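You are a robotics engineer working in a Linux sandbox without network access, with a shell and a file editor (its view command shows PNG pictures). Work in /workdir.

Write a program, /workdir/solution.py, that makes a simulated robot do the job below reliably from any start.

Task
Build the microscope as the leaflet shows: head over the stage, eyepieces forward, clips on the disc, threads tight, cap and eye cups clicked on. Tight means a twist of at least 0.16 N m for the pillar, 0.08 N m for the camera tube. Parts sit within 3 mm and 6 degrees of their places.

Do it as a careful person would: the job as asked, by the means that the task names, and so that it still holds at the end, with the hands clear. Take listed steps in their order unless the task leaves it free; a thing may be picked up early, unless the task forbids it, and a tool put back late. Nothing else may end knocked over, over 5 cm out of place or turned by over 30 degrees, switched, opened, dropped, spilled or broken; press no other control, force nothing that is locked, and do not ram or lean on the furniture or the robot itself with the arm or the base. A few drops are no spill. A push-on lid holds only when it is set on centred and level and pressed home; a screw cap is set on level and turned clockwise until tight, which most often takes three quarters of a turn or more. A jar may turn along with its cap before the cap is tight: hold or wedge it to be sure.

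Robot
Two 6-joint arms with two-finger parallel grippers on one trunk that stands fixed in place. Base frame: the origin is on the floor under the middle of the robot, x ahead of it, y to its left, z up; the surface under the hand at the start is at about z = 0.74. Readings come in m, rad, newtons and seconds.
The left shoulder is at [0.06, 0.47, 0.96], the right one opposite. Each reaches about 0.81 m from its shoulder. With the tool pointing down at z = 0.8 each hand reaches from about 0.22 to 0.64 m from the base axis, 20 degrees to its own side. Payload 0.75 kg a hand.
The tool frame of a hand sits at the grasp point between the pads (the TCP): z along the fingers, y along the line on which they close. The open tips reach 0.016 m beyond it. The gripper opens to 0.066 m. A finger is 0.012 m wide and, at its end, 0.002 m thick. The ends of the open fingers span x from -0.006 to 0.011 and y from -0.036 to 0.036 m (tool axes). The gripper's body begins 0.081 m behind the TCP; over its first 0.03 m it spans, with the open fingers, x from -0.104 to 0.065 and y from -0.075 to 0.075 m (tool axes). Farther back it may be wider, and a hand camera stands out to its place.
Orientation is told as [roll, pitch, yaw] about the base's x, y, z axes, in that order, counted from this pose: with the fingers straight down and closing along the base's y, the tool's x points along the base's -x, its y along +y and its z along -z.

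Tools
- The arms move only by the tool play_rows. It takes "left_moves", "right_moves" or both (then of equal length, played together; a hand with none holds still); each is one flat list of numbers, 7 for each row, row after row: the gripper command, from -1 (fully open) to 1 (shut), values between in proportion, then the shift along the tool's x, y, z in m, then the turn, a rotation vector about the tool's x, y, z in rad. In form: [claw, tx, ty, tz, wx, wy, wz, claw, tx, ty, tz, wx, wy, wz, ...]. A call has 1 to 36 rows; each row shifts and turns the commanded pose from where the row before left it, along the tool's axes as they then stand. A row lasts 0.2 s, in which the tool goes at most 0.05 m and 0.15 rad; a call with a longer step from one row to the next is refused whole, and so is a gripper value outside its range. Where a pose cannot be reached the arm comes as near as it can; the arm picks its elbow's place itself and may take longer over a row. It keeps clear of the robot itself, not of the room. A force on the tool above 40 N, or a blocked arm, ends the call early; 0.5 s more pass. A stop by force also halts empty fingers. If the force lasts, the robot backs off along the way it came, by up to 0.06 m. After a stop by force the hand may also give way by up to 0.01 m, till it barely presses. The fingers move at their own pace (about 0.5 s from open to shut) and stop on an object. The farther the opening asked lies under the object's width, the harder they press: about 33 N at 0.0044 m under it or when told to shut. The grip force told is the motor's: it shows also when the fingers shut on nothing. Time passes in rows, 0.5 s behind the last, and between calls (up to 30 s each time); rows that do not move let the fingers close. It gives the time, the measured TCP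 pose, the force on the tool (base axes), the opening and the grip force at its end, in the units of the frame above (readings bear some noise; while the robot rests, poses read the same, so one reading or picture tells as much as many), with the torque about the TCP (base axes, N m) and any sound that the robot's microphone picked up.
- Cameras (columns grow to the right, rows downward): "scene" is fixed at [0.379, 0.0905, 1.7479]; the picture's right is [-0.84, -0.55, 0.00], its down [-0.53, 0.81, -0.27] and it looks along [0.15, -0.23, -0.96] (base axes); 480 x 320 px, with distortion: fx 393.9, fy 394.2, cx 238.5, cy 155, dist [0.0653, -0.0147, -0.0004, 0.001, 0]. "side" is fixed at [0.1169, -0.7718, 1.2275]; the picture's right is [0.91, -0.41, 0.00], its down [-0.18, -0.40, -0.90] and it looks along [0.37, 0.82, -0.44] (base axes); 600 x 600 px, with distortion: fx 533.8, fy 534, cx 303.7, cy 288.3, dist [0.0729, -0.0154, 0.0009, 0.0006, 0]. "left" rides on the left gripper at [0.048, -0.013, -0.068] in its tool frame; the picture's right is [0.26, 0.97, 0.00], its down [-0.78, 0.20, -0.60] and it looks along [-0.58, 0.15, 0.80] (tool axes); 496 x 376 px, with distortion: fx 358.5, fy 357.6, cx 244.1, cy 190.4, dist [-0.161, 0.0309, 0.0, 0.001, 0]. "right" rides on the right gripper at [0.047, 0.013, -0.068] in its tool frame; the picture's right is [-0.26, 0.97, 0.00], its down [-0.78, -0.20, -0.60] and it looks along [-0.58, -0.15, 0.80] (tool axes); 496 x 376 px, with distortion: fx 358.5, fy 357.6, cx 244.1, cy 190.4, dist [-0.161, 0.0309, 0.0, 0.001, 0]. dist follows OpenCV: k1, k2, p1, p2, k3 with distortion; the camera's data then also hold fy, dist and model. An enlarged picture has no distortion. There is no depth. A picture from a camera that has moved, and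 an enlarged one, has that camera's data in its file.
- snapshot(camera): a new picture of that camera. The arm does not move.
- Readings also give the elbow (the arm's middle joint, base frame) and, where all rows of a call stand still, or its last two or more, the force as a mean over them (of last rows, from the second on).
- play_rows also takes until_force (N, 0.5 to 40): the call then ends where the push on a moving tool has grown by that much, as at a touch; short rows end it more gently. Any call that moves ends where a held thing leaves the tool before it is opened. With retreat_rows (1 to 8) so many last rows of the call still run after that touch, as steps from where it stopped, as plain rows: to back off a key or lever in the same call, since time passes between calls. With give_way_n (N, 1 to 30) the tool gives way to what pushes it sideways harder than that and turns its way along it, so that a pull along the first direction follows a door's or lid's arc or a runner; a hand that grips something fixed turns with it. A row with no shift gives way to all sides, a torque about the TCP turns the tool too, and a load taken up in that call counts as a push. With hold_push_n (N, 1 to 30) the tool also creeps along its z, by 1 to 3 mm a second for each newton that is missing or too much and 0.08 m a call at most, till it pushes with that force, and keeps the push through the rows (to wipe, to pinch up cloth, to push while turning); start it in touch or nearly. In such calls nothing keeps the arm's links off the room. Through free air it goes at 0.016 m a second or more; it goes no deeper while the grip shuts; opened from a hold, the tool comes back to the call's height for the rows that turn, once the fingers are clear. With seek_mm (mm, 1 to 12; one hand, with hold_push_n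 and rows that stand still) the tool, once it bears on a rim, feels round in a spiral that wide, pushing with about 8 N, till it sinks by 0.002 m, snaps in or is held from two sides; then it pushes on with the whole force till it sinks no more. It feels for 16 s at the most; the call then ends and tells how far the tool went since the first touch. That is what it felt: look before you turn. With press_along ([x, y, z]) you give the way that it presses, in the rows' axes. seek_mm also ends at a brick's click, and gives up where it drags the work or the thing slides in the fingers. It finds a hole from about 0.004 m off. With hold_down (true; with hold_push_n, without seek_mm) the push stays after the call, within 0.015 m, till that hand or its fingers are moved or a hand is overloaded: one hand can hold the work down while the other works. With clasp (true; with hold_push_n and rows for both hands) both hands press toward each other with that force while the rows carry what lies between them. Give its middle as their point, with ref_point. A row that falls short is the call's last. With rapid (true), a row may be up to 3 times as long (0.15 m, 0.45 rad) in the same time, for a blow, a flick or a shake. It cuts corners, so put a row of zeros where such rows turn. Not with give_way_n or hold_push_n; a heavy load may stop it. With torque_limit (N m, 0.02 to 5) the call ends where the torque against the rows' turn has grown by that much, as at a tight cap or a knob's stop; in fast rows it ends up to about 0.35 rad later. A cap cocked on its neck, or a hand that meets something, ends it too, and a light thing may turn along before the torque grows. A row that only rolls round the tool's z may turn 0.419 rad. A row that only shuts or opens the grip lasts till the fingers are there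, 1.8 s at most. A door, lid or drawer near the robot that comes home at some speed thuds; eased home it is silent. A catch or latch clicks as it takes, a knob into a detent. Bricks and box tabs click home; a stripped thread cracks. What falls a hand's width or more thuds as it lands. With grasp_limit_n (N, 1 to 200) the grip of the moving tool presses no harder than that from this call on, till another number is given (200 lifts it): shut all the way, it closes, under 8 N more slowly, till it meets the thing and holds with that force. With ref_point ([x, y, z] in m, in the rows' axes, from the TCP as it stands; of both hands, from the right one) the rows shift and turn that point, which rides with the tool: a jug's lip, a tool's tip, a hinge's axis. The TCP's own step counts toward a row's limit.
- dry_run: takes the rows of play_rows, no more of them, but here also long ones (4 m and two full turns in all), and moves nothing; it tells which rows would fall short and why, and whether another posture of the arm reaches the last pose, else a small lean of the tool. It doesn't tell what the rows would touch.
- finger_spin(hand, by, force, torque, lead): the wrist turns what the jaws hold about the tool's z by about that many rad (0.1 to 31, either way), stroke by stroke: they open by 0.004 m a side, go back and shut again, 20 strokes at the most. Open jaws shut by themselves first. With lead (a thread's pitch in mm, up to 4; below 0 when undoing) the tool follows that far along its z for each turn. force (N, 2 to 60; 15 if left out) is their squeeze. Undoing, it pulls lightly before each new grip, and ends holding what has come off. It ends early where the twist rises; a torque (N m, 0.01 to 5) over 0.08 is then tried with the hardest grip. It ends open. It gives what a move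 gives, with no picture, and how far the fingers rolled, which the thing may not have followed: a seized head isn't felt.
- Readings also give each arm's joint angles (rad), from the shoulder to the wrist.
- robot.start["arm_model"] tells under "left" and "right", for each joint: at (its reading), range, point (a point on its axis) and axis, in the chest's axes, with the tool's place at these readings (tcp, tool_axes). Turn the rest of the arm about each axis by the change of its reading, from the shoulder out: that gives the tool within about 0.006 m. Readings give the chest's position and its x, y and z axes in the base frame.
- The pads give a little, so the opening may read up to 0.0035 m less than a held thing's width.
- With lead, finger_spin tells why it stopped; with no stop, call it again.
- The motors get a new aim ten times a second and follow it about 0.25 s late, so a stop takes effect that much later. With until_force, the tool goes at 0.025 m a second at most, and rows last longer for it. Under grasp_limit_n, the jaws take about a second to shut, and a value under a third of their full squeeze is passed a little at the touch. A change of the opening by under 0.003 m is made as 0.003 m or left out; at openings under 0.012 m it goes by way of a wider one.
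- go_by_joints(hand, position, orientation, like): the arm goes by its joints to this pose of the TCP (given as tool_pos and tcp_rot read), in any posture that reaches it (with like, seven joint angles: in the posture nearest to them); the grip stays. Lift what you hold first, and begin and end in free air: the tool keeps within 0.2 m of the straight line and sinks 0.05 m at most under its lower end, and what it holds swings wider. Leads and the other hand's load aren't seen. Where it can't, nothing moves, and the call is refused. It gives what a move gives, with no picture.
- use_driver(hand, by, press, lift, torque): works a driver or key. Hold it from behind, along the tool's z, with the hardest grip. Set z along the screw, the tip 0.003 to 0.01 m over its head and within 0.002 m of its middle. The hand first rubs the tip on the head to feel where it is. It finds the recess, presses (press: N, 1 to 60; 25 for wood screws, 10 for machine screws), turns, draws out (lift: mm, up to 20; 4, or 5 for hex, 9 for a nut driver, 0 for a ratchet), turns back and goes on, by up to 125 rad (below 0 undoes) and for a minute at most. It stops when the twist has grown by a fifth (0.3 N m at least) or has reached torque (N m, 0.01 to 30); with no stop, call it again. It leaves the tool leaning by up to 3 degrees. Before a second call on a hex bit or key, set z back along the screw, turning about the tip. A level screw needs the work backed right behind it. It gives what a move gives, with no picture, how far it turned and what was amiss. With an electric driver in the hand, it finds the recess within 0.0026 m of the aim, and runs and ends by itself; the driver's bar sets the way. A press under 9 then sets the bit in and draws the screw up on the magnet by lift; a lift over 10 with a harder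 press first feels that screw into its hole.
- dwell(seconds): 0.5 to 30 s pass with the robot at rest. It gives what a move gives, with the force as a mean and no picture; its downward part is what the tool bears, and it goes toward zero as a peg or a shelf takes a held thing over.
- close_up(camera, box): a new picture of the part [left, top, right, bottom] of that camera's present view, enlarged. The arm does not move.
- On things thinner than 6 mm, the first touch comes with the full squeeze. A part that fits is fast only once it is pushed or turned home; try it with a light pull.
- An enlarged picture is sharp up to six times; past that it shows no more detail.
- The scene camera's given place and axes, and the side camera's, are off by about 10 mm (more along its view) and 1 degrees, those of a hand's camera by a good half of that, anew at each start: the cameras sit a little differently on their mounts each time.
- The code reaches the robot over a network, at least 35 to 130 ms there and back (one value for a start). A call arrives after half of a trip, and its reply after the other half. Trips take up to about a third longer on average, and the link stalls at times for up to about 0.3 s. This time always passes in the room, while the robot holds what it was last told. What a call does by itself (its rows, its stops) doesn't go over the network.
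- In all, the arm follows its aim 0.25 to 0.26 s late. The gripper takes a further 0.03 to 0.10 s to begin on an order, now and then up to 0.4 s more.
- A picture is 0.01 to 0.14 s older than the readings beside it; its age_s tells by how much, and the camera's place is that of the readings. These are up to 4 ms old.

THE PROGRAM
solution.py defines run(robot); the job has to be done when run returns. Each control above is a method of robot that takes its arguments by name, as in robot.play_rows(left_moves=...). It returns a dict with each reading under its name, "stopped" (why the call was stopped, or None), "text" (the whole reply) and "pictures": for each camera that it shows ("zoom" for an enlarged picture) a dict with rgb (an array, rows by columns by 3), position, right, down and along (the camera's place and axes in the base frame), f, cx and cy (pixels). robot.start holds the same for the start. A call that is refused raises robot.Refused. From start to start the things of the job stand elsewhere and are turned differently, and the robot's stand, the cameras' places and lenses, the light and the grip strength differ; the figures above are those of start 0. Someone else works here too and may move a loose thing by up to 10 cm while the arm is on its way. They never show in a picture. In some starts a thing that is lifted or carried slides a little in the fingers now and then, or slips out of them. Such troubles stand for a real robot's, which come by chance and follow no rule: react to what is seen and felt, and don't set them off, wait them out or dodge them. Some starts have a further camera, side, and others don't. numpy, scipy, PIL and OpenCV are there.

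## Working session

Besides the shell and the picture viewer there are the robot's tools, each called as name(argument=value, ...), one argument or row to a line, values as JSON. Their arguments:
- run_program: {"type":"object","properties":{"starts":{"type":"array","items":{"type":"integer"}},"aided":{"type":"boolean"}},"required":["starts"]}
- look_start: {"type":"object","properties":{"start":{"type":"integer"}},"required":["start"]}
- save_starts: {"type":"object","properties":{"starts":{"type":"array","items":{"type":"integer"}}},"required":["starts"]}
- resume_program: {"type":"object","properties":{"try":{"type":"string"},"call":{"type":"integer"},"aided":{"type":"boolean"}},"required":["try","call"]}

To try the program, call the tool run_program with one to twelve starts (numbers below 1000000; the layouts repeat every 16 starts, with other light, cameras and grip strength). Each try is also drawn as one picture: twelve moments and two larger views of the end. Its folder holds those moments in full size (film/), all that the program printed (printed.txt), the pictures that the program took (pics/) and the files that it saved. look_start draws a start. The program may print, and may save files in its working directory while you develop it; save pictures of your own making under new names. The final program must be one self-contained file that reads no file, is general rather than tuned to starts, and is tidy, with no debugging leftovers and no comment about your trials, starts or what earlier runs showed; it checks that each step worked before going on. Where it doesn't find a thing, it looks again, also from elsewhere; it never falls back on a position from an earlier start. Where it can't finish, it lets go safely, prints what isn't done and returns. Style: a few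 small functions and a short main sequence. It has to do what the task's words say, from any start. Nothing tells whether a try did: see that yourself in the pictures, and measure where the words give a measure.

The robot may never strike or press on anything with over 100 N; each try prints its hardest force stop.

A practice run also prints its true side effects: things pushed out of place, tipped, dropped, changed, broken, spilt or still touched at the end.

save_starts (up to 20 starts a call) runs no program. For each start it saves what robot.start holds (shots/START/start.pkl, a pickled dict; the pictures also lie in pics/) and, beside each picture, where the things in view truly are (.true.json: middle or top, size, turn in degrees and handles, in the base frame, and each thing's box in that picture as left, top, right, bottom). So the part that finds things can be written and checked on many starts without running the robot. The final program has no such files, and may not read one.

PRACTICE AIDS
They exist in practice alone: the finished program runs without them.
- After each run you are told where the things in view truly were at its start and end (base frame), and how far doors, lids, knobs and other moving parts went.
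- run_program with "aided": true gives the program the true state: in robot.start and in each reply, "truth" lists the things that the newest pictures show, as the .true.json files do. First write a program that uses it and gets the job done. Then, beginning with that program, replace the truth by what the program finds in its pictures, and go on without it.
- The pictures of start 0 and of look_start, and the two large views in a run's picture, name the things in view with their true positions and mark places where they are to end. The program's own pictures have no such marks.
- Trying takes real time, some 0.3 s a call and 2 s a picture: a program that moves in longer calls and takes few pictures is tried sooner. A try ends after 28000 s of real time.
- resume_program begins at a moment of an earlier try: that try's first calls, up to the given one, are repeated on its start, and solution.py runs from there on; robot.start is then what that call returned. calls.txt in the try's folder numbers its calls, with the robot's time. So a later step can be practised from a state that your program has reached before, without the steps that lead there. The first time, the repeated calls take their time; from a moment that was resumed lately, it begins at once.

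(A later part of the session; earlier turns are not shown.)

```bash
cd /workdir; cat src/c_*.py src/d_*.py
```

```text
# ---------------------------------------------------------------- fitting shapes to pictures

class View:
    """An undistorted picture and the pose of its camera."""

    def __init__(self, picture):
        axes = np.array([picture["right"], picture["down"], picture["along"]]).T
        self.T = frame(picture["position"], Rotation.from_matrix(axes).as_matrix())
        self.f, self.centre, self.rgb = picture["f"], np.array([picture["cx"], picture["cy"]]), picture["rgb"]
        self.size = np.array(self.rgb.shape[1::-1])

    @cached_property
    def image(self):
        return cv2.GaussianBlur(np.sqrt(self.rgb.astype(np.float32) + 6) * 16, (0, 0), 0.7)

    @cached_property
    def slopes(self):
        grey = cv2.GaussianBlur(self.image, (0, 0), 1.0).mean(2)
        g = np.stack([cv2.Sobel(grey, -1, 1, 0), cv2.Sobel(grey, -1, 0, 1)], -1) / 8
        return g / (np.linalg.norm(g, axis=2, keepdims=True) + 2)

    def pixels(self, X):
        return self.centre + self.f * X[..., :2] / np.maximum(X[..., 2:], 1e-4)


def first_hit(X, scene):
    """Depth and tone of the nearest face on the rays through the camera-frame points X."""
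    u = X[:, :2] / X[:, 2:]
    depth, tone = np.full(len(X), 9.0), np.full(len(X), -1.0)
    for mesh, T in scene:
        V, n = put(mesh.v, T), mesh.n @ T[:3, :3].T
        d = (n * V[mesh.f[:, 0]]).sum(1)
        facing = (d < 0) & (V[mesh.f, 2].min(1) > 0.004)
        if not facing.any():
            continue
        quad = (V[:, :2] / np.maximum(V[:, 2:], 1e-4))[mesh.f[facing]]
        low, high = quad.min(1), quad.max(1)
        near = np.flatnonzero(((u >= low.min(0)) & (u <= high.max(0))).all(1))
        x, y = u[near, :1], u[near, 1:]
        i, j = np.nonzero((x >= low[:, 0]) & (x <= high[:, 0]) & (y >= low[:, 1]) & (y <= high[:, 1]))
        a = quad[j] - u[near[i], None]
        b = np.roll(a, -1, 1)
        inside = (a[..., 0] * b[..., 1] - a[..., 1] * b[..., 0] <= 1e-14).all(1)
        i, j = near[i[inside]], np.flatnonzero(facing)[j[inside]]
        z = d[j] / ((n[j, :2] * u[i]).sum(1) + n[j, 2])
        np.minimum.at(depth, i, z)
        tone[i[z <= depth[i]]] = mesh.tone[j[z <= depth[i]]]
    return depth, tone


def normals(view, P, D, T):
    uv = view.pixels(put(P, T))
    d = view.pixels(put(P + 1e-4 * D, T)) - uv
    return uv, d[:, ::-1] * [-1, 1] / (np.linalg.norm(d, axis=1, keepdims=True) + 1e-12)


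def outline(view, mesh, T, others, count=400):
    """Visible edge points of a mesh: their places and directions in it, and the sign of the step in brightness."""
    V = put(mesh.v, T)
    a, b = (((mesh.n @ T[:3, :3].T) * V[mesh.f[:, 0]]).sum(1) < 0)[mesh.side].T
    uv = view.pixels(V[mesh.e])
    k = np.flatnonzero(((a != b) | (a & b & mesh.crease)) & (V[mesh.e, 2].min(1) > 0.01)
                       & ((uv.max(1) > 0) & (uv.min(1) < view.size)).all(1))
    if not len(k):
        return np.zeros((0, 3)), np.zeros((0, 3)), np.zeros(0)
    run = np.cumsum(np.linalg.norm(uv[k, 1] - uv[k, 0], axis=1))
    s = np.arange(0.5, run[-1], np.clip(run[-1] / count / 2, 2.5, 8))
    i = np.searchsorted(run, s)
    start, end = mesh.v[mesh.e[k[i]]].transpose(1, 0, 2)
    P = end + (start - end) * ((run[i] - s) / np.diff(np.r_[0, run])[i])[:, None]
    D = (end - start) / np.linalg.norm(end - start, axis=1, keepdims=True)
    uv, n = normals(view, P, D, T)
    seen = ((uv > 3) & (uv < view.size - 4)).all(1)
    P, D, n, crease = P[seen], D[seen], n[seen], mesh.crease[k[i]][seen]
    X = put(P, T)
    step = 0.6 * np.c_[n, np.zeros(len(n))] * X[:, 2:] / view.f
    z, tone = (a.reshape(2, -1) for a in first_hit(np.r_[X - step, X + step], [(mesh, T), *others]))
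    z = z - X[:, 2]
    keep = (z.max(0) > -0.0006) & (z.min(0) > -0.004) & (
        (tone[0] != tone[1]) | (abs(z[0] - z[1]) > 0.002) | crease & (abs(z).max(0) < 0.002))
    tone = np.where(tone < 0, 0.5, tone)
    sign = np.sign(tone[1] - tone[0]) * (abs(tone[1] - tone[0]) > 0.3) * (tone.min(0) < 0.2)
    return P[keep], D[keep], sign[keep]


def nearest_edges(view, uv, n, sign, reach):
    """The offset along each normal to the best picture edge nearby, and that edge's weight."""
    s = np.arange(-np.ceil(reach) - 1, np.ceil(reach) + 1.01, 0.5)
    lines = [uv[:, None] + s[:, None] * n[:, None] + side * n[:, None, ::-1] * [-1, 1] for side in (-1.5, 0, 1.5)]
    values = sum(cv2.remap(view.image, m.astype(np.float32), None, cv2.INTER_LINEAR, borderMode=cv2.BORDER_REPLICATE) for m in lines) / 3
    s, g = s[1:-1], values[:, 2:] - values[:, :-2]
    e = np.linalg.norm(g, axis=2) / 1.73 * (g.sum(2) * sign[:, None] >= 0)
    mid = e[:, 1:-1]
    score = ((mid >= e[:, :-2]) & (mid > e[:, 2:])) * np.sqrt(mid) * np.exp(-0.5 * (s[1:-1] / (0.6 * reach)) ** 2)
    i, j = np.arange(len(e)), score.argmax(1) + 1
    a, b, c = e[i, j - 1], e[i, j], e[i, j + 1]
    offset = np.clip(s[j] + 0.25 * (a - c) / np.minimum(a - 2 * b + c, -1e-6), -reach - 1, reach + 1)
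    return offset, (score.max(1) > 0) * b * b / (b * b + 16)


def fit(view, mesh, T, prior, spread, others=(), reaches=(8, 6, 4, 3, 2, 2, 1.5, 1.5)):
    """Refines a camera-frame pose on the picture's edges; also gives the share of the outline that is found."""
    stiffness = 1 / np.array(spread) ** 2
    for count, reach in enumerate(reaches):
        if count % 2 == 0:
            P, D, sign = outline(view, mesh, T, others)
        if len(P) < 12:
            return T, 0.0
        uv, n = normals(view, P, D, T)
        offset, strength = nearest_edges(view, uv, n, sign, reach)
        X = put(P, T)
        g = (np.c_[n, -(n * X[:, :2]).sum(1) / X[:, 2]] * view.f / X[:, 2:]) @ T[:3, :3]
        A, d = np.c_[g, np.cross(P, g)], np.zeros(6)
        pull = stiffness * twist(np.eye(4), inv(T) @ prior)
        for _ in range(5):
            w = 0.3 * strength / (1 + ((offset - A @ d) / (0.3 * reach)) ** 2) ** 2
            d = np.linalg.solve(A.T @ (A * w[:, None]) + np.diag(stiffness), A.T @ (w * offset) + pull)
        T = moved(T, d)
    return T, float(np.mean(strength * np.exp(-(offset - A @ d) ** 2 / 2)))


def slide(view, mesh, T, span, others=(), give=None):
    """Slides the outline over the picture by up to span pixels; gives the best overlay's pose and score.

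    The camera is taken to have turned; with give, the thing to have shifted, by so much more easily along each of its axes."""
    P, D, sign = outline(view, mesh, T, others, 150)
    if len(P) < 12:
        return T, 0.0
    uv, n = normals(view, P, D, T)
    slopes, total = np.pad(view.slopes, ((span, span), (span, span), (0, 0))), 0
    for (u, v), normal, s in zip(np.rint(uv).astype(int), n.astype(np.float32), sign):
        c = slopes[v:v + 2 * span + 1, u:u + 2 * span + 1] @ normal
        c = np.maximum(c * float(s), 0) * 1.26 if s else abs(c)
        total = total + c * c * c
    step = np.array(np.unravel_index(total.argmax(), total.shape))[::-1] - span
    a = put(P, T).mean(0)
    b = np.r_[a[:2] / a[2] + step / view.f, 1]
    if give is None:
        return frame(R=rot(np.cross(a, b) / np.linalg.norm(a) / np.linalg.norm(b))) @ T, total.max() / len(uv)
    across = np.c_[np.eye(2), -b[:2]]
    return T @ frame(np.linalg.pinv(across @ (T[:3, :3] * give)) @ across @ -a * give), total.max() / len(uv)


def search(view, mesh, starts, spread, others, span):
    """The best of the fits that begin at these poses or up to span (m) beside them; the first pose is the likeliest."""
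    found, give = [], np.array(spread[:3]) + 0.15 * max(spread[:3])
    for start in starts:
        pixels = int(np.clip(view.f * span / np.linalg.norm(put(mesh.middle, start)), 4, 60))
        for T in (start, slide(view, mesh, start, pixels, others, give)[0]):
            T, quality = fit(view, mesh, T, start, spread, others, (6, 5, 4, 3, 2, 2, 1.5, 1.5))
            found.append((quality - 0.04 * (start is not starts[0]) - 2 * np.linalg.norm((T - start)[:3, 3]), T, quality))
    return max(found, key=lambda option: option[0])[1:]


# ---------------------------------------------------------------- one arm

STIFFNESS = np.array([200.0, 200.0, 500.0, 90.0, 140.0, 30.0])
LEARNING = np.array([0.15, 0.4, 0.25, 0.0, 0.1, 0.0])
OPEN = 0.066
MASS = {"pillar": 0.25, "arm": 0.35, "head": 0.55, "camera": 0.06, "eyepiece": 0.04}
LIFTABLE = 12.0


class Trouble(Exception):
    """A step did not come out as it should."""


class Arm:
    """Moves the true tool: it allows for the errors of the readings and for the friction in the joints."""

    def __init__(self, robot, name):
        self.robot, self.name, start = robot, name, robot.start
        self.shoulder = np.add(start["chest position"], start["arm_model"][name]["point"][1])
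        self.mirror = np.array([-1, 1, 1, -1, 1, -1]) if name == "left" else np.ones(6)
        self.errors = np.zeros(18)
        self.way = np.ones(6)
        self.lag = np.zeros((2, 6))
        self.claw, self.held, self.hold, self.course, self.sounds = -1.0, None, None, None, 0
        self.note(start)
        self.aim = self.reading
        self.picture_box = [0, 0, *start["pictures"][name]["rgb"].shape[1::-1]]
        self.last_view = View(start["pictures"][name])
        self.mount = self.given_mount = inv(self.reading) @ self.last_view.T

    def note(self, reply):
        get = lambda key: np.array(reply[f"{self.name}_{key}"])
        self.reading = frame(get("tool_pos"), Rotation.from_euler("xyz", get("tcp_rot")).as_matrix() @ DOWN_AXES)
        rough = get("joint angles")[[0, 1, 3, 4, 5, 6]] * self.mirror + [0, KINK, -KINK, 0, 0, 0]
        fine = inverse(self.shoulder, self.reading, rough)
        self.q = rough if fine is None or abs(fine - rough).max() > 0.006 else (fine + rough) / 2
        self.gap, self.force, self.torque = float(get("finger_gap")), get("ft_force"), get("torque")
        self.reply = reply
        self.sounds += "click" in reply["text"] or "snap" in reply["text"]

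    def burden(self, q):
        """The moment of the held part's weight about each joint."""
        if self.held is None:
            return np.zeros(6)
        T, axes, places = forward(self.shoulder, q)
        return (np.cross(put(self.held.mesh.middle, T @ self.hold) - places, -9.8 * MASS.get(self.held.kind, 0.02) * UP) * axes).sum(1)

    def overload(self, q, thing):
        """By how many N m the arm and this load outweigh what the shoulder can raise; it can still hold and lower more."""
        reach = np.hypot(*(forward(self.shoulder, q)[0][:2, 3] - self.shoulder[:2]))
        return weight(self.shoulder, q)[1] + 9.8 * reach * MASS.get(thing and thing.kind, 0) - LIFTABLE

    def bias(self, q, errors):
        return errors[:6] + np.r_[0, errors[[6, 7, 8, 8]], 0] * (weight(self.shoulder, q) + self.burden(q))

    def pose(self, q=None, errors=None):
        """Where the tool truly is at these joint readings."""
        q, errors = self.q if q is None else q, self.errors if errors is None else errors
        return moved(forward(self.shoulder + errors[9:12], q + self.bias(q, errors))[0], errors[12:])

    def joints(self, T):
        """The joint readings that put the tool at T, or None where it cannot be."""
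        true = inverse(self.shoulder + self.errors[9:12], T @ inv(moved(np.eye(4), self.errors[12:])))
        if true is None:
            return None
        q = true - self.bias(true - self.errors[:6], self.errors)
        return q if (q > LOW).all() and (q < HIGH).all() else None

    def trail(self, q, way):
        """How far each joint rests from its command after moving this way."""
        own, burden = weight(self.shoulder, q), self.burden(q)
        middle = np.array([0, 0.16, 0.07, 0, 0, 0]) * abs(own)
        half = [0.07, 0, 0, 0.03, 0.08, 0.03] + np.array([0, 0.125, 0.055, 0, 0, 0]) * abs(own + burden)
        return np.radians(middle - way * half) + burden / STIFFNESS + np.where(way > 0, *self.lag)

    def send(self, commands, **options):
        """Plays rows through these commanded joint angles; tells whether they all ran."""
        rows, aim = [], self.aim
        for q in commands:
            step = twist(np.eye(4), inv(aim) @ forward(self.shoulder, q)[0])
            pieces = 1 + int(max(np.linalg.norm(step[:3]) / 0.048, np.linalg.norm(step[3:]) / 0.145))
            start = aim
            for k in range(1, pieces + 1):
                goal = moved(start, step * k / pieces)
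                rows.append([self.claw, *twist(np.eye(4), inv(aim) @ goal)])
                aim = goal
        return self.play(rows, **options)

    def play(self, rows, **options):
        for k in range(0, len(rows), 36):
            self.note(self.robot.play_rows(**{self.name + "_moves": np.ravel(rows[k:k + 36]).tolist()}, **options))
            if self.reply["stopped"]:
                self.aim = self.reading
                if self.held is not None and "left the tool" in self.reply["stopped"]:
                    self.held.T, lost, self.held = self.pose() @ self.hold, self.held, None
                    raise Trouble(f"the {lost.kind} slipped out of the fingers")
                return False
            if "out of reach" in self.reply["text"]:
                self.jump(self.q)
                return False
            for row in rows[k:k + 36]:
                self.aim = moved(self.aim, row[1:])
        return True

    def follow(self, path, learn=False, **options):
        """Goes through these joint readings, taking up the joints' slack wherever one turns back."""
        commands, last = [], self.q
        for q in path:
            way = np.where(abs(q - last) > 0.0012, np.sign(q - last), self.way)
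            if way[1] != self.way[1]:
                commands.append(last - self.trail(last, way))
            self.way, last = way, q
            commands.append(q - self.trail(q, way))
        done = self.send(commands, **options)
        if done and learn:
            self.lag[(self.way < 0).astype(int), np.arange(6)] += LEARNING * np.clip(self.q - last, -0.01, 0.01)
        return done

    def sweep(self, *stops):
        """Goes from stop to stop in joint space."""
        path, last = [], self.q
        for q in stops:
            length = np.linalg.norm(self.pose(q)[:3, 3] - self.pose(last)[:3, 3])
            toil = (last - q)[1] * (max(self.overload(last, self.held), self.overload(q, self.held)) > -0.8)
            count = 1 + int(max(abs(q - last).max() / 0.09, length / 0.035, toil / 0.012))
            path += list(np.linspace(last, q, count + 1)[1:])
            last = q
        if not self.follow(path, learn=True):
            raise Trouble(f"the {self.name} arm was stopped on its way")

    def line(self, *goals, pace=0.012, **options):
        """Goes straight from tool pose to tool pose, by at most pace per row."""
        start, path = self.pose(), [self.q]
        for goal in goals:
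            step = twist(np.eye(4), inv(start) @ goal)
            count = 1 + int(max(np.linalg.norm(step[:3]), 0.2 * np.linalg.norm(step[3:])) / pace)
            for k in range(1, count + 1):
                path.append(self.joints(moved(start, step * k / count)))
                if path[-1] is None or abs(path[-1] - path[-2]).max() > 2:
                    raise Trouble(f"a place is out of the {self.name} arm's reach")
            start = goal
        return self.follow(path[1:], **options)

    def slant(self, goal, direction, slope=0.3):
        """Sets the course of a feed: a line to the goal, so slanted that waist, shoulder and elbow never have to turn back on it."""
        waist, shoulder, elbow = np.linalg.inv(jacobian(self.shoulder, self.joints(goal)))[:3, :3]
        steer = np.array([waist, elbow, direction])
        sideways, rates = np.linalg.inv(steer)[:, :2], steer[:2] @ direction
        way = np.where(rates > [0, 0.2], 1, -1)
        most = rates[1] - shoulder @ direction / (shoulder @ sideways[:, 1]) if rates[1] > 0.2 else np.inf
        wanted = way * np.maximum(way * rates, slope / np.linalg.norm(sideways, axis=0))
        line = direction + sideways @ (np.minimum(wanted, [np.inf, abs(most) / 2]) - rates)
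        self.course = line, steer, way, abs(most)
        return line

    def run_up(self, goal, direction, distance, slope=0.3):
        """Goes down the course to the start of a feed."""
        line = self.slant(goal, direction, slope)
        return self.line(*[shifted(goal, -d * line) for d in (distance + 0.01, distance)], pace=0.006, learn=True)

    def shift(self, step):
        return self.play([[self.claw, *(step @ self.aim[:3, :3]), 0, 0, 0]])

    def softness(self, direction):
        """How far the tool gives way for each newton."""
        return ((direction @ jacobian(self.shoulder, self.q)[:3]) ** 2 / STIFFNESS).sum()

    def feed(self, goal, point=np.zeros(3), short=0.0, pace=0.001):
        """Steers a point of the tool down the course to its goal, or short of it, till it meets something; gives what it misses by."""
        line, steer, way, most = self.course
        lost, free, miss = 0.0, self.force, put(point, goal) - put(point, self.pose())
        while miss @ steer[2] > short + pace / 2 and lost < 0.004 + 6 * self.softness(steer[2]):
            left = miss @ steer[2]
            step = np.clip(left / 4, pace, 4 * pace)
            turns = steer[:2] @ (step * line + 0.7 * np.clip(miss - left * line, -0.003, 0.003))
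            if not self.shift(np.linalg.solve(steer, [*np.minimum(way * np.maximum(way * turns, 0), [np.inf, most * step]), step])):
                break
            miss = put(point, goal) - put(point, self.pose())
            gain = left - miss @ steer[2]
            lost = lost + step - gain if gain < 0.3 * step else 0.0
            if (free - self.force) @ steer[2] > 10:
                break
        if lost > 0.002 and not self.reply["stopped"]:
            self.shift(-lost * line)
        return miss

    def drive(self, direction, depth, force, goal=None, shakes=0):
        """Pushes straight ahead, harder where it is held up, till it is that deep, clicks or bears this force; gives how far it got."""
        start, heard = self.pose(), self.sounds
        offset, across = self.q - inverse(self.shoulder, self.aim, self.q), np.cross(direction, [0, 1, 0])
        got, push, step, stalls = 0.0, 0.0, 0.0015, 0
        while got < depth and stalls < 2 + shakes * (got < min(0.008, depth - 0.0035) or got < depth - 0.006) and self.sounds == heard:
            guide = start if goal is None or got < 0.008 else shifted(goal, direction * ((start - goal)[:3, 3] @ direction))
            shake = min(0.002, 0.0005 * stalls) * (stalls > 1) * rot(2.4 * stalls * direction) @ across
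            q = self.joints(shifted(guide, (got + step) * direction + shake))
            if q is None:
                break
            J = jacobian(self.shoulder, q)
            rates = np.linalg.solve(J, np.r_[direction + shake / 0.001, 0, 0, 0])
            edge, other = self.trail(q, np.sign(rates)), self.trail(q, -np.sign(rates))
            offset = np.where((abs(offset - edge) > 0.4 * abs(other - edge)) & (abs(rates) > 0.25), edge, offset)
            if not self.send([q - offset + J[:3].T @ direction * push / STIFFNESS]):
                break
            gain = (self.pose() - start)[:3, 3] @ direction - got
            got += max(gain, 0)
            if gain < 0.4 * step:
                push, step, stalls = min(force, 1.3 * push + 1.5), 0.0015, stalls + (push >= force)
            else:
                push, stalls = max(0, push - gain / self.softness(direction)), 0
                step = np.clip(min(got, depth - got) / 4, 0.0015, 0.008)
        self.send([self.q - offset])
        self.way = np.where(offset > self.trail(self.q, np.zeros(6)), -1, 1)
        return got

    def jump(self, q):
        """Goes by the joints through free air, which also makes the commanded pose known."""
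        T = forward(self.shoulder, q)[0]
        like = np.insert((q - [0, KINK, -KINK, 0, 0, 0]) * self.mirror, 2, 0)
        angles = Rotation.from_matrix(T[:3, :3] @ DOWN_AXES).as_euler("xyz")
        self.note(self.robot.go_by_joints(hand=self.name, position=T[:3, 3].tolist(), orientation=angles.tolist(), like=like.tolist()))
        self.aim = T

    def open(self, gap=OPEN):
        self.claw = float(np.clip(1 - gap / 0.033, -1, 1))
        self.play([[self.claw, 0, 0, 0, 0, 0, 0]] * 2)

    def shut(self, force):
        self.claw = 1.0
        self.play([[1, 0, 0, 0, 0, 0, 0]] * 6, grasp_limit_n=force)

    def look(self):
        """A picture from the hand, with the camera's true pose."""
        reply = self.robot.close_up(camera=self.name, box=self.picture_box)
        view = View(reply["pictures"]["zoom"])
        self.q = self.q + np.linalg.solve(jacobian(self.shoulder, self.q), twist(self.reading, view.T @ inv(self.given_mount)))
        self.reading, view.T = view.T @ inv(self.given_mount), self.pose() @ self.mount
        self.last_view = view
        return view
```

```bash
cd /workdir; cat src/e_*.py src/f_*.py src/g_*.py
```

```text
# ---------------------------------------------------------------- things, free space and ways through it

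TABLE = 0.74


class Thing:
    """A part or holder and its pose; it rides on the thing that it has been fitted to."""

    def __init__(self, kind, T):
        self.kind, self.T, self.mesh, self.parent = kind, T, SHAPES[kind], None
        self.riders = []

    def move_to(self, T):
        for rider in self.riders:
            rider.move_to(T @ inv(self.T) @ rider.T)
        self.T = T

    def join(self, parent):
        self.parent = parent
        parent.riders.append(self)


def solid_points(spacing, *sections):
    """Points on a solid that is given by sections (x0, x1, y0, y1, z at x0, z at x1)."""
    return Mesh(loft([[(x1, y0, z1), (x1, y1, z1), (x0, y1, z0), (x0, y0, z0)] for x0, x1, y0, y1, z0, z1 in sections], BLACK)).cloud(spacing)


FINGER = np.r_[solid_points(0.005, (-23, 15, 5, 23, -34, -34), (-5, 5, 0, 2, 16, 16)),
               solid_points(0.012, (-30, 23, 6, 28, -78, -78), (-30, 23, 6, 28, -52, -52), (-23, 15, 5, 23, -34, -34))]
PALM = np.r_[solid_points(0.014, (-36, 29, -75, 75, -118, -118), (-30, 23, -75, 75, -78, -78)),
             solid_points(0.012, (38, 61, -24, 24, -90, -80), (38, 52, -24, 24, -76, -66)),
             solid_points(0.014, (-115, -76, -26, 26, -129, -145), (-101, -40, -26, 26, -94, -118))]


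def hand_points(arm, q, gap):
    """Points on the hand and forearm, each with a radius; the fingertips come first."""
    T, (_, _, at_joint) = arm.pose(q), forward(arm.shoulder, q + arm.errors[:6])
    finger = FINGER[np.argsort(-FINGER[:, 2])] + [0, gap / 2, 0]
    near = put(np.r_[np.stack([finger, finger * [1, -1, 1]], 1).reshape(-1, 3), PALM], T)
    links = np.r_[np.linspace(put(-0.125 * UP, T), at_joint[4], 4), np.linspace(at_joint[4], at_joint[2], 9)]
    return np.r_[near, links], np.repeat([0, 0.01, 0.045], [2 * len(FINGER), len(PALM), len(links)])


TIPS = 2 * int((FINGER[:, 2] > -0.004).sum())


def step_aside(arm, q, rng):
    """A posture near this one: drawn back and raised, or changed at random."""
    back, rise = rng.uniform(0, 0.12, 2) * rng.integers(2, size=2) + 0.01
    drawn = arm.joints(shifted(arm.pose(q) @ frame(-back * UP), rise * UP))
    if rng.random() < 0.4 and strain(drawn) < 10 and abs(drawn - q).max() < 1:
        return drawn
    q = q + rng.uniform(0.05, 0.5) * rng.normal([0, -0.6, 0, 0, 0, 0], [0.5, 0.5, 0.8, 0.7, 0.7, 0.7])
    return np.clip(q, LOW + [0, 0, 0.25, 0, 0.15, 0], HIGH)


def route(arm, goal, passable):
    """The shortest chain of passable legs that is found as two trees of postures grow from the ends, or None."""
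    rng, outward, inward, tried = np.random.default_rng(int(arm.reply["clock"])), [[arm.q]], [[goal]], set()
    length = lambda chain: np.linalg.norm(np.diff(chain, axis=0) * [2, 2, 1.3, 0.6, 0.6, 0.3], axis=1).sum()
    for growth in (0, 12, 12, 16, 24, 32, 48, 64):
        for _ in range(growth):
            ahead, behind = (tree[int(len(tree) * rng.random() ** 2)] for tree in (outward, inward))
            a, b = step_aside(arm, ahead[-1], rng), step_aside(arm, behind[0], rng)
            outward += [ahead + [a]] * passable(ahead[-1], a)
            inward += [[b] + behind] * passable(b, behind[0])
        pairs = set(itertools.product(range(len(outward)), range(len(inward)))) - tried
        for i, j in sorted(pairs, key=lambda pair: length(outward[pair[0]] + inward[pair[1]]))[:100]:
            tried.add((i, j))
            if passable(outward[i][-1], inward[j][0]):
                return outward[i][1:] + inward[j]


class Room:
    """The things on the table and the two arms."""

    def __init__(self, robot):
        self.robot, self.things = robot, []
        self.right_edge, self.left_edge = -0.26, 0.18
        self.arms = [Arm(robot, name) for name in ("right", "left")]

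    def all(self, kind):
        return [thing for thing in self.things if thing.kind == kind]

    def one(self, kind):
        return self.all(kind)[0]

    def other(self, arm):
        return self.arms[arm is self.arms[0]]

    def space(self, points, radii, things, spared=()):
        """The least distance of these balls from the furniture and the things; fingertips may come near the spared ones."""
        x, y, z = points.T
        furniture = np.minimum.reduce([z - TABLE + 0.006 * (np.arange(len(z)) < TIPS) * bool(spared),
                                       np.maximum(x - 0.19, z - 0.84),
                                       np.maximum((0.765 - x) * 0.88 + (z - TABLE) * 0.47, z - 1.03),
                                       np.maximum.reduce([self.left_edge - y, 0.42 - x, z - TABLE - 0.025])])
        least = min(0.06, (furniture - radii).min())
        for thing in things:
            first, room_for = (TIPS, np.maximum(radii[TIPS:] - 0.007, 0)) if thing in spared else (0, radii)
            local, tree = put(points[first:], inv(thing.T)), thing.mesh.tree
            near = np.linalg.norm(np.maximum(0, np.maximum(tree.mins - local, local - tree.maxes)), axis=1) - room_for < least
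            if near.any():
                least = min(least, (tree.query(local[near])[0] - room_for[near]).min())
        return least

    def clearance(self, arm, q, gap=None, skip=(), spared=(), load=None, alone=True):
        """The free space round the arm at these joint readings, and round the load (points in the tool frame)."""
        points, radii = hand_points(arm, q, arm.gap if gap is None else gap)
        if load is not None:
            points, radii = np.r_[points, put(load, arm.pose(q))], np.r_[radii, np.zeros(len(load))]
        least = self.space(points, radii, [t for t in self.things if t not in skip and t is not arm.held], spared)
        other = self.other(arm)
        if not alone and np.linalg.norm(other.reading[:3, 3] - points[0]) < 0.5:
            theirs, their_radii = hand_points(other, other.q, other.gap)
            distance, k = cKDTree(theirs).query(points)
            least = min(least, (distance - radii - their_radii[k]).min() - 0.01)
        return least

    def travel(self, arm, goal, margin=0.03):
        """Takes the arm and its load to these joint readings, round whatever stands between."""
        if goal is None:
            raise Trouble(f"a place is out of the {arm.name} arm's reach")
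        load = None if arm.held is None else put(arm.held.mesh.coarse, arm.hold)
        room_at = lambda q: self.clearance(arm, q, load=load, alone=False)
        ends = [(arm.pose(q)[:3, 3], room_at(q)) for q in (arm.q, goal)]

        def free(q):
            tip = arm.pose(q)[:3, 3]
            return room_at(q) >= min(margin, *(space + 5 * margin * np.linalg.norm(tip - end) - 0.002 for end, space in ends))

        def passable(a, b):
            path = np.linspace(a, b, 2 + int(abs((b - a) * [2, 2, 1.3, 1, 1, 0.6]).max() / 0.05))[1:]
            return bool(b[1] > a[1] - 0.001 or all(arm.overload(q, arm.held) < 0.6 for q in path)) \
                and all(free(q) for first in (3, 1, 2, 0) for q in path[first::4])

        while (stops := route(arm, goal, passable)) is None:
            margin *= 0.65
            if margin < 0.008:
                raise Trouble(f"no free way for the {arm.name} arm")
        arm.sweep(*stops)

    def home(self, arm):
        side = np.sign(arm.shoulder[1])
        return inverse(arm.shoulder, tool([0.24, 0.7 * side, 1.06], 0.8 * side, 0.1))

    def park(self, arm):
        if abs(arm.q - self.home(arm)).max() > 0.1:
            self.travel(arm, self.home(arm))

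    def scene(self, view, arm=None, but=None):
        """Everything that may hide something else from this camera, in its frame."""
        world = inv(view.T)
        meshes = [(t.mesh, world @ t.T) for t in self.things if t is not but and (arm is None or t is not arm.held)]
        if arm is not None:
            meshes.append((fingers(arm.gap), inv(arm.mount)))
            if arm.held not in (None, but):
                meshes.append((arm.held.mesh, inv(arm.mount) @ arm.hold))
        return meshes


def strain(q):
    """How awkward a posture is: nearly stretched, with the wrist nearly straight or wound up."""
    if q is None or q[2] < 0.36 or q[4] < 0.24:
        return np.inf
    return (0.6 / q[2]) ** 2 + (0.3 / q[4]) ** 2 + 0.1 * q[3] ** 2 + 0.04 * q[5] ** 2


def sights(room, arm, point, near, far, margin):
    """Easy and free postures from which the hand's camera looks at a point."""
    rng, outward = np.random.default_rng(int(arm.reply["clock"])), np.arctan2(*(point - arm.shoulder)[1::-1])
    for _ in range(2000):
        camera = tool(point, outward + rng.uniform(-1.2, 1.2), rng.uniform(0.3, 1.05), rng.uniform(-1.3, 1.3) + np.pi / 2)
        q = arm.joints(camera @ frame(-rng.uniform(near, far) * UP) @ inv(arm.mount))
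        if strain(q) < 2.5 and room.clearance(arm, q) > margin:
            yield q


# ---------------------------------------------------------------- calibration of an arm on the microscope's base

ERROR_SPREAD = np.r_[[0.05] * 6, 0.003, 0.003, 0.008, [0.02] * 3, [0.005] * 3, [0.015] * 3]
FINGERTIPS = (0.0039, 0.0, 0.0)
BASE_MARKS = np.array([(x, y, 0.02) for x in (-0.1, 0, 0.1) for y in (-0.07, 0.07)])


def viewpoints(room, arm, count):
    """Postures, as unlike as can be, from which the hand's camera sees the base."""
    found = list(itertools.islice(sights(room, arm, put(0.02 * UP, room.one("base").T), 0.2, 0.34, 0.055), 120))
    chosen = [min(found, key=strain)]
    while len(chosen) < count:
        chosen.append(max(found, key=lambda q: min(np.linalg.norm((q - c) * [2, 2, 1.5, 1, 1, 0.7]) for c in chosen)))
    order = chosen[:1]
    while len(order) < count:
        order.append(min((q for q in chosen if not any(q is o for o in order)), key=lambda q: abs(q - order[-1]).sum()))
    return order


def solve_errors(arm, base, sightings):
    """Fits the arm's errors to the base's poses as its camera saw them; gives each sighting's misfit in pixels."""
    def misfits(errors):
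        pairs = [(put(BASE_MARKS, inv(arm.pose(q, errors) @ arm.mount) @ base.T), put(BASE_MARKS, T)) for q, T in sightings]
        return np.array([310 * (a[:, :2] / a[:, 2:] - b[:, :2] / b[:, 2:]).ravel() for a, b in pairs])

    def residuals(x):
        errors = x * ERROR_SPREAD
        return np.r_[np.arcsinh(misfits(errors) / 1.5).ravel() * 1.5, x]

    arm.errors = least_squares(residuals, arm.errors / ERROR_SPREAD + 1e-3, max_nfev=25).x * ERROR_SPREAD
    return np.sqrt((misfits(arm.errors) ** 2).mean(1))


def find_fingers(arm, views):
    """The camera's pose on the tool, from the fingers' outline: they alone stay dark in every picture."""
    view = copy.copy(views[0])
    view.__dict__.pop("slopes", None)
    bright = np.sort([v.image for v in views], axis=0)[-2]
    level = cv2.threshold(bright.mean(2).clip(0, 255).astype(np.uint8), 0, 255, cv2.THRESH_OTSU)[0]
    view.image = bright.clip(level - 12, level + 12)
    mesh, usual, tries = fingers(arm.gap), inv(moved(np.eye(4), arm.errors[12:]) @ arm.mount) @ frame(FINGERTIPS), []
    mesh.crease[:] = False
    for depth in np.arange(-0.006, 0.007, 0.003):
        start = shifted(usual, depth * UP)
        start = shifted(start, put(0.01 * UP, slide(view, mesh, start, 30)[0]) - put(0.01 * UP, start))
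        tries.append(fit(view, mesh, start, usual, [0.004] * 3 + [0.005] * 3, reaches=(8, 8, 6, 6, 4, 4, 3, 3, 2, 2)))
    T, quality = max(tries, key=lambda found: found[1])
    if quality < 0.4:
        raise Trouble(f"the {arm.name} fingers were not recognised")
    return inv(T)


def calibrate(room, arm):
    """Finds the errors of the arm's readings and the true place of its camera."""
    base, views, sightings = room.one("base"), [], []
    for q in viewpoints(room, arm, 9):
        room.travel(arm, q, 0.05)
        view = arm.look()
        views.append(view)
        others = room.scene(view, arm, base)
        T = slide(view, base.mesh, inv(view.T) @ base.T, 70 if len(sightings) < 4 else 30, others)[0]
        for _ in range(2):
            others = [(m, T @ inv(base.T) @ view.T @ U) for m, U in room.scene(view, None, base)] + others[-1:]
            T, quality = fit(view, base.mesh, T, T, [0.02] * 3 + [0.1] * 3, others, (10, 8, 6, 5, 4, 3, 2, 2, 1.5, 1.5))
        if quality > 0.4:
            sightings.append((arm.q, T))
            misfit = solve_errors(arm, base, sightings)
    if len(sightings) < 6 or np.sort(misfit)[5] > 2:
        raise Trouble(f"the {arm.name} camera did not recognise the base")
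    mount = find_fingers(arm, views)
    arm.errors[12:] = twist(np.eye(4), moved(np.eye(4), arm.errors[12:]) @ arm.mount @ inv(mount))
    arm.mount = mount


# ---------------------------------------------------------------- finding the things with the scene camera

AREA = np.array([[0.17, -0.38], [0.8, 0.42]])


def overview(room):
    """A plan view of the work place at 1 mm a pixel, joined from enlarged parts of the scene camera's picture."""
    whole = View(room.robot.start["pictures"]["scene"])
    x, y, z = whole.T[:3, 3]
    size = np.rint(1000 * (AREA[1] - AREA[0])[::-1]).astype(int)
    plan_view = View({"position": [x, y, z], "right": [0, -1, 0], "down": [-1, 0, 0], "along": -UP, "f": 1000 * (z - TABLE),
                      "cx": 1000 * (AREA[1, 1] - y), "cy": 1000 * (AREA[1, 0] - x), "rgb": np.zeros((*size[::-1], 3), np.uint8)})
    grid = np.array([(a, b, TABLE) for a in np.linspace(*AREA[:, 0], 12) for b in np.linspace(*AREA[:, 1], 12)])
    wanted = np.clip(whole.pixels(put(grid, inv(whole.T))), 0, whole.size)
    tile = whole.size * whole.f / plan_view.f * 1.1
    low, high = np.maximum(wanted.min(0) - 3, 0), np.minimum(wanted.max(0) + 3, whole.size)
    rays = lambda view: view.T[:3, :3] @ [[1, 0, -view.centre[0]], [0, 1, -view.centre[1]], [0, 0, view.f]]
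    for corner in itertools.product(*map(np.linspace, low, high - tile, np.ceil((high - low) / (tile - 5)).astype(int))):
        if ((wanted > corner) & (wanted < corner + tile)).all(1).any():
            part = View(room.robot.close_up(camera="scene", box=[int(a) for a in (*corner, *corner + tile)])["pictures"]["zoom"])
            cv2.warpPerspective(part.rgb, np.linalg.solve(rays(plan_view), rays(part)), size, plan_view.rgb, borderMode=cv2.BORDER_TRANSPARENT)
    return plan_view
```

```bash
cd /workdir; cat src/h_*.py
```

```text
# ---------------------------------------------------------------- picking up and setting down

STANDING = [0.02, 0.02, 0.0015, 0.004, 0.004, 0.2]
ANY_WAY = list(np.radians(np.arange(0, 360, 15)))
PADS = 0.012 * UP


class Grip:
    """How a part is taken: the points between the pads (best first), the width there, the squeeze and the ways the hand may head."""

    def __init__(self, points, width, force, headings=None, tilts=range(0, 70, 10)):
        self.points, self.width, self.force = np.array(points) / 1000, width / 1000, force
        self.headings, self.tilts = headings, np.radians(tilts)
        self.opening = min(OPEN, self.width + 0.018)

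    def poses(self):
        """Tool poses in the part's frame, each with a cost for its point, the hand's tilt and its camera's slant."""
        for (rank, point), heading, tilt in itertools.product(enumerate(self.points), self.headings or [0], self.tilts):
            for roll, slant in ((0, tilt + 0.63), (np.pi, abs(tilt - 0.63)))[:1 + (tilt > 0)]:
                yield 0.3 * rank + 0.5 * (1 - np.cos(tilt)) + (slant / 1.2) ** 4, tool(point, heading, tilt, roll) @ frame(-PADS)


class Way:
    """A hand and its grasp (the tool's pose in the part's frame)."""

    def __init__(self, arm, cost, grasp):
        self.arm, self.cost, self.grasp = arm, cost, grasp


GRIPS = {
    "disc": Grip([(0, 0, 8.5)], 56, 15),
    "clip": Grip([(0, 0, 17)], 13, 30, ANY_WAY),
    "pillar": Grip([(0, 0, 120), (0, 0, 150), (0, 0, 95)], 22, 35, tilts=range(40, 95, 10)),
    "collar": Grip([(0, 0, 8)], 38, 15, tilts=range(30, 70, 10)),
    "arm": Grip([(-1, 0, 42)], 40, 40, [0], range(20, 70, 5)),
    "cap": Grip([(0, 0, 8)], 26, 25),
    "head": Grip([(12, 0, 70), (16, 0, 72), (19, 0, 75), (19, 0, 80)], 57.2, 40, [0], range(0, 40, 5)),
    "tube": Grip([(0, 0, 32)], 30, 20),
    "camera": Grip([(0, 0, 36)], 40, 25),
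    "eyepiece": Grip([(0, 0, 28)], 30, 25),
    "cup": Grip([(0, 0, 13)], 34.3, 0),
}


TWISTS = {
    "pillar": Grip([(0, 0, 70)], 28, 200, tilts=range(30, 91, 10)),
    "tube": Grip([(0, 0, 20), (0, 0, 32)], 30, 200, tilts=range(30, 91, 10)),
    "head": Grip([(0, 0, 9), (0, 0, 13)], 49.6, 200, tilts=range(70, 91, 5)),
}


def spins(T, free):
    return [T @ yawed((0, 0, 0), a) for a in ANY_WAY] if free else [T]


class Station:
    """A place where a part is taken or left: its possible poses, how high it rises above them, and a pose it swings on to."""

    def __init__(self, room, thing, poses, rise, spared, taking=False, swing=None):
        self.room, self.thing, self.poses, self.rise, self.spared = room, thing, poses, rise, spared
        self.taking, self.swing = taking, swing
        self.known = {}

    def rate(self, way):
        """The cost of the easiest pose for this hand and grasp, and that pose."""
        if way not in self.known:
            arm, grip, ranked, best = way.arm, GRIPS[self.thing.kind], [], (np.inf, None)
            for T in self.poses:
                postures = [arm.joints(T @ way.grasp)]
                if strain(postures[0]) < 8:
                    near = [shifted(T, self.rise * T[:3, 2]) @ way.grasp] + [T @ way.grasp @ frame(-back * UP) for back in (0.02, 0.04, 0.06)]
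                    if self.swing is not None:
                        near += [moved(T, twist(np.eye(4), inv(T) @ self.swing) * share) @ way.grasp for share in (0.33, 0.67, 1)]
                    postures += [arm.joints(U) for U in near]
                    if max(map(strain, postures)) < 8 and max(abs(q - postures[0]).max() for q in postures) < 1.2:
                        heavy = max(0, arm.overload(postures[0], self.thing)) * (2 if self.taking else 0.5)
                        ranked.append((max(map(strain, postures)) + heavy, T, postures))
            gap, skip = (grip.opening, []) if self.taking else (grip.width + 0.008, [self.thing])
            for cost, T, postures in sorted(ranked, key=lambda option: option[0]):
                if cost < best[0]:
                    space = min(self.room.clearance(arm, q, gap, skip, self.spared) for q in postures)
                    if space > 0.003 and cost + 0.006 / space < best[0]:
                        best = cost + 0.006 / space, T
            self.known[way] = best
        return self.known[way]


def source(room, thing):
    holders = [thing] + [t for t in room.things if t.kind in ("rest", "cradle", "foot")]
    return Station(room, thing, spins(thing.T, GRIPS[thing.kind].headings is None), 0.03, holders, True)


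def best_way(ways, start, end, bound=12):
    """The cheapest way from one station to another, with its cost."""
    best = bound, None
    for way in ways:
        if way.cost < best[0] and way.cost + end.rate(way)[0] < best[0]:
            best = min(best, (way.cost + end.rate(way)[0] + 0.4 * start.rate(way)[0], way), key=lambda option: option[0])
    return best


def spots(room, thing):
    """Free places on the table for a part."""
    rng, others = np.random.default_rng(len(room.things)), [t for t in room.things if t is not thing]
    heading = turn_of(room.one("base").T[:3, :3])[2]
    for _ in range(1500):
        T = yawed((rng.uniform(0.26, 0.68), rng.uniform(room.right_edge, room.left_edge), TABLE), heading + rng.uniform(-1.3, 1.3))
        points = put(thing.mesh.coarse, T)
        if points[:, 1].min() > room.right_edge - 0.02 and room.space(points + 0.02 * UP, np.zeros(len(points)), []) > 0.015 \
                and min(t.mesh.tree.query(put(points, inv(t.T)), distance_upper_bound=0.02)[0].min() for t in others) > 0.02:
            yield T


def plan(room, thing, goal):
    """The way to take a part and the station to bring it to: the goal, or a spot where it can be taken anew."""
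    ways = sorted((Way(arm, cost, grasp) for arm in room.arms for cost, grasp in GRIPS[thing.kind].poses()), key=lambda way: way.cost)
    start = source(room, thing)
    cost, way = best_way(ways, start, goal)
    best = cost, way, goal
    if cost > 4.5:
        first, last = (sorted(ways, key=lambda way: way.cost + station.rate(way)[0])[:12] for station in (start, goal))
        for T in itertools.islice(spots(room, thing), 60):
            stand_in = Thing(thing.kind, T)
            onward = best_way(last, source(room, stand_in), goal, best[0] - 1.5)
            if onward[1] is not None:
                spot = Station(room, thing, spins(T, GRIPS[thing.kind].headings is None), 0.03, [thing])
                cost, way = best_way(first, start, spot, 8)
                if way is not None and max(onward[0], cost - 1.5) + 1.5 < best[0]:
                    best = max(onward[0], cost - 1.5) + 1.5, way, spot
    if best[1] is None:
        raise Trouble(f"no hand can bring the {thing.kind} to its place")
    thing.T = start.rate(best[1])[1]
    return best[1:]


def locate(room, arm, thing, view, spread=STANDING, span=0.012, guesses=()):
    """Corrects a thing's pose from a picture; gives the share of its outline that was found."""
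    starts = [inv(view.T) @ T for T in (thing.T, *guesses)]
    T, quality = search(view, thing.mesh, starts, spread, room.scene(view, arm, thing), span)
    if quality > 0.3:
        thing.move_to(view.T @ T)
    return quality


def check_hold(room, arm, view, spread):
    """Corrects the held part's pose in the hand from a picture, also where it has slid or swivelled between the pads."""
    mesh, camera, down = arm.held.mesh, inv(arm.mount), -UP @ arm.pose()[:3, :3] * [1, 0, 1]
    others, prior = [(fingers(arm.gap), camera)], camera @ arm.hold
    T, quality = search(view, mesh, [prior], spread, others, 0.002)
    if quality < 0.8:
        starts = [camera @ frame(PADS + sunk * down, rot([0, a, 0])) @ frame(-PADS) @ arm.hold
                  for sunk in (0, 0.006, 0.012, 0.02) for a in (0, -0.09, 0.09)]
        slid = search(view, mesh, starts, [0.003] * 3 + [0.05, 0.05, 5 * spread[5]], others, 0.005)
        if slid[1] > quality + 0.08:
            T, quality = slid
    if quality > 0.3:
        arm.hold = arm.mount @ T
    return quality


def haul(room, arm):
    """Slides a part that is too heavy to be raised so far out along the table, toward the shoulder."""
    start, ways = arm.pose(), []
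    inward = (arm.shoulder - start[:3, 3]) * [1, 1, 0]
    load = put(arm.held.mesh.coarse, arm.hold)
    load = load[put(load, start)[:, 2] > TABLE + 0.02]
    for a in np.radians(range(-50, 51, 10)):
        space = 0.02
        for length in np.arange(0.01, 0.2, 0.01):
            T = shifted(start, length * rot(a * UP) @ inward / np.linalg.norm(inward) + 0.002 * UP)
            q = arm.joints(T)
            if q is None:
                break
            space = min(space, room.clearance(arm, q, load=load) + 0.1 * length)
            if arm.overload(q, arm.held) < 0:
                ways.append((space - 0.03 * length, T))
                break
    if ways:
        arm.line(max(ways, key=lambda way: way[0])[1], pace=0.005)


def reach_for(room, arm, thing, grasp, grip, mark, spread):
    """Puts the open fingers round a thing, guided by the sight of the mark: the thing itself or what it rides on."""
    back = lambda distance: thing.T @ grasp @ frame(-distance * UP)
    arm.open()
    room.travel(arm, arm.joints(back(0.06)))
    if locate(room, arm, mark, arm.look(), spread) < 0.35:
        raise Trouble(f"the {mark.kind} is not where it was")
    ahead = back(0)[:3, 2]
    arm.run_up(back(0), ahead, 0.028, min(0.2, 12 * (grip.opening - grip.width)))
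    locate(room, arm, mark, arm.look(), np.minimum(spread, [0.002, 0.002, 0.001, 0.004, 0.004, 0.04]), 0.002)
    arm.open(grip.opening)
    if arm.feed(back(0), pace=0.002) @ ahead > 0.006:
        raise Trouble(f"the fingers did not get round the {thing.kind}")


def close_on(arm, thing, grip):
    if grip.force:
        arm.shut(grip.force)
    else:
        arm.open(grip.width + 0.004)
        arm.open(grip.width)
    if not -0.006 < arm.gap - grip.width < 0.004:
        raise Trouble(f"the fingers did not get hold of the {thing.kind}")


def pick(room, arm, thing, grasp):
    grip = GRIPS[thing.kind]
    spread = STANDING[:5] + [1e-4 if grip.headings is None else 0.2]
    reach_for(room, arm, thing, grasp, grip, thing, spread)
    before = arm.pose()
    close_on(arm, thing, grip)
    arm.held, arm.hold = thing, inv(before) @ thing.T
    arm.hold[1, 3] -= put(PADS, arm.hold @ grasp)[1]
    if thing.kind == "head" and arm.overload(arm.q, thing) > 0.15:
        haul(room, arm)
    arm.line(shifted(arm.pose(), 0.03 * UP), pace=0.005)
    if check_hold(room, arm, arm.look(), [0.002] * 3 + [0.02, 0.02, spread[5] / 4]) < 0.3:
        raise Trouble(f"the {thing.kind} is not in the hand")


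def in_sight(room, arm, q, thing):
    """The points of a thing's outline that the hand's camera would see at these joint readings."""
    view = copy.copy(arm.last_view)
    view.T = arm.pose(q) @ arm.mount
    return put(outline(view, thing.mesh, inv(view.T) @ thing.T, room.scene(view, arm, thing), 2000)[0], thing.T)


def go_and_look(room, arm, *things):
    """A picture from where the empty hand sees these things well."""
    points = np.concatenate([put(thing.mesh.v, thing.T) for thing in things])
    middle, distance = (points.min(0) + points.max(0)) / 2, 0.13 + 0.4 * np.linalg.norm(np.ptp(points, axis=0))
    found = list(itertools.islice(sights(room, arm, middle, distance, distance + 0.05, 0.03), 20))
    if not found:
        raise Trouble(f"the {things[0].kind} cannot be looked at")
    room.park(room.other(arm))
    room.travel(arm, max(found, key=lambda q: np.prod([len(in_sight(room, arm, q, thing)) for thing in things]) / (6 + strain(q))))
    return arm.look()


def best_sight(room, arm, pose, target, mouth):
    """A posture near the tool pose from which the hand's load leaves most of the target's mouth in sight."""
    found, load = [], put(arm.held.mesh.coarse, arm.hold)
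    for step in itertools.product((0, -0.04, 0.04), (0, -0.045, 0.045), (-0.02, -0.05)):
        q = arm.joints(shifted(pose @ frame(step), max(0, 0.005 - (pose[:3, :3] @ step)[2]) * UP))
        if strain(q) < 4 and room.clearance(arm, q, load=load) > 0.008:
            seen = in_sight(room, arm, q, target)
            found.append((np.exp(-np.linalg.norm(seen - mouth, axis=1) / 0.04).sum() * (1 - 4 * np.linalg.norm(step)), q))
    if not found:
        raise Trouble(f"the {target.kind} cannot be looked at")
    return max(found, key=lambda sight: sight[0])[1]


def hold_spread(arm):
    return [0.001] * 3 + [0.01, 0.01, 1e-4 if GRIPS[arm.held.kind].headings is None else 0.02]


def come_down(room, arm, goal, direction, distance):
    """Travels to the upper end of the course to a tool pose and goes down it to this distance."""
    if arm.joints(goal) is None:
        raise Trouble(f"a place is out of the {arm.name} arm's reach")
    room.travel(arm, arm.joints(shifted(goal, -(distance + 0.01) * arm.slant(goal, direction))), 0.015)
    arm.run_up(goal, direction, distance)


def let_go(arm, rise=0.055):
    if arm.held is not None:
        arm.held.move_to(arm.pose() @ arm.hold)
    arm.held = None
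    arm.open(min(OPEN, arm.gap + 0.017))
    arm.line(arm.pose() @ frame(-rise * UP), pace=0.008)


def set_down(room, arm, T):
    """Leaves the held part standing on the table."""
    thing = arm.held
    come_down(room, arm, T @ inv(arm.hold), -UP, 0.018)
    check_hold(room, arm, arm.look(), hold_spread(arm))
    arm.run_up(T @ inv(arm.hold), -UP, 0.01)
    arm.feed(T @ inv(arm.hold), arm.hold[:3, 3], 0.002, 0.002)
    arm.drive(-UP, 0.008, 2)
    let_go(arm)
    thing.T = frame([*thing.T[:2, 3], T[2, 3]], T[:3, :3])
```

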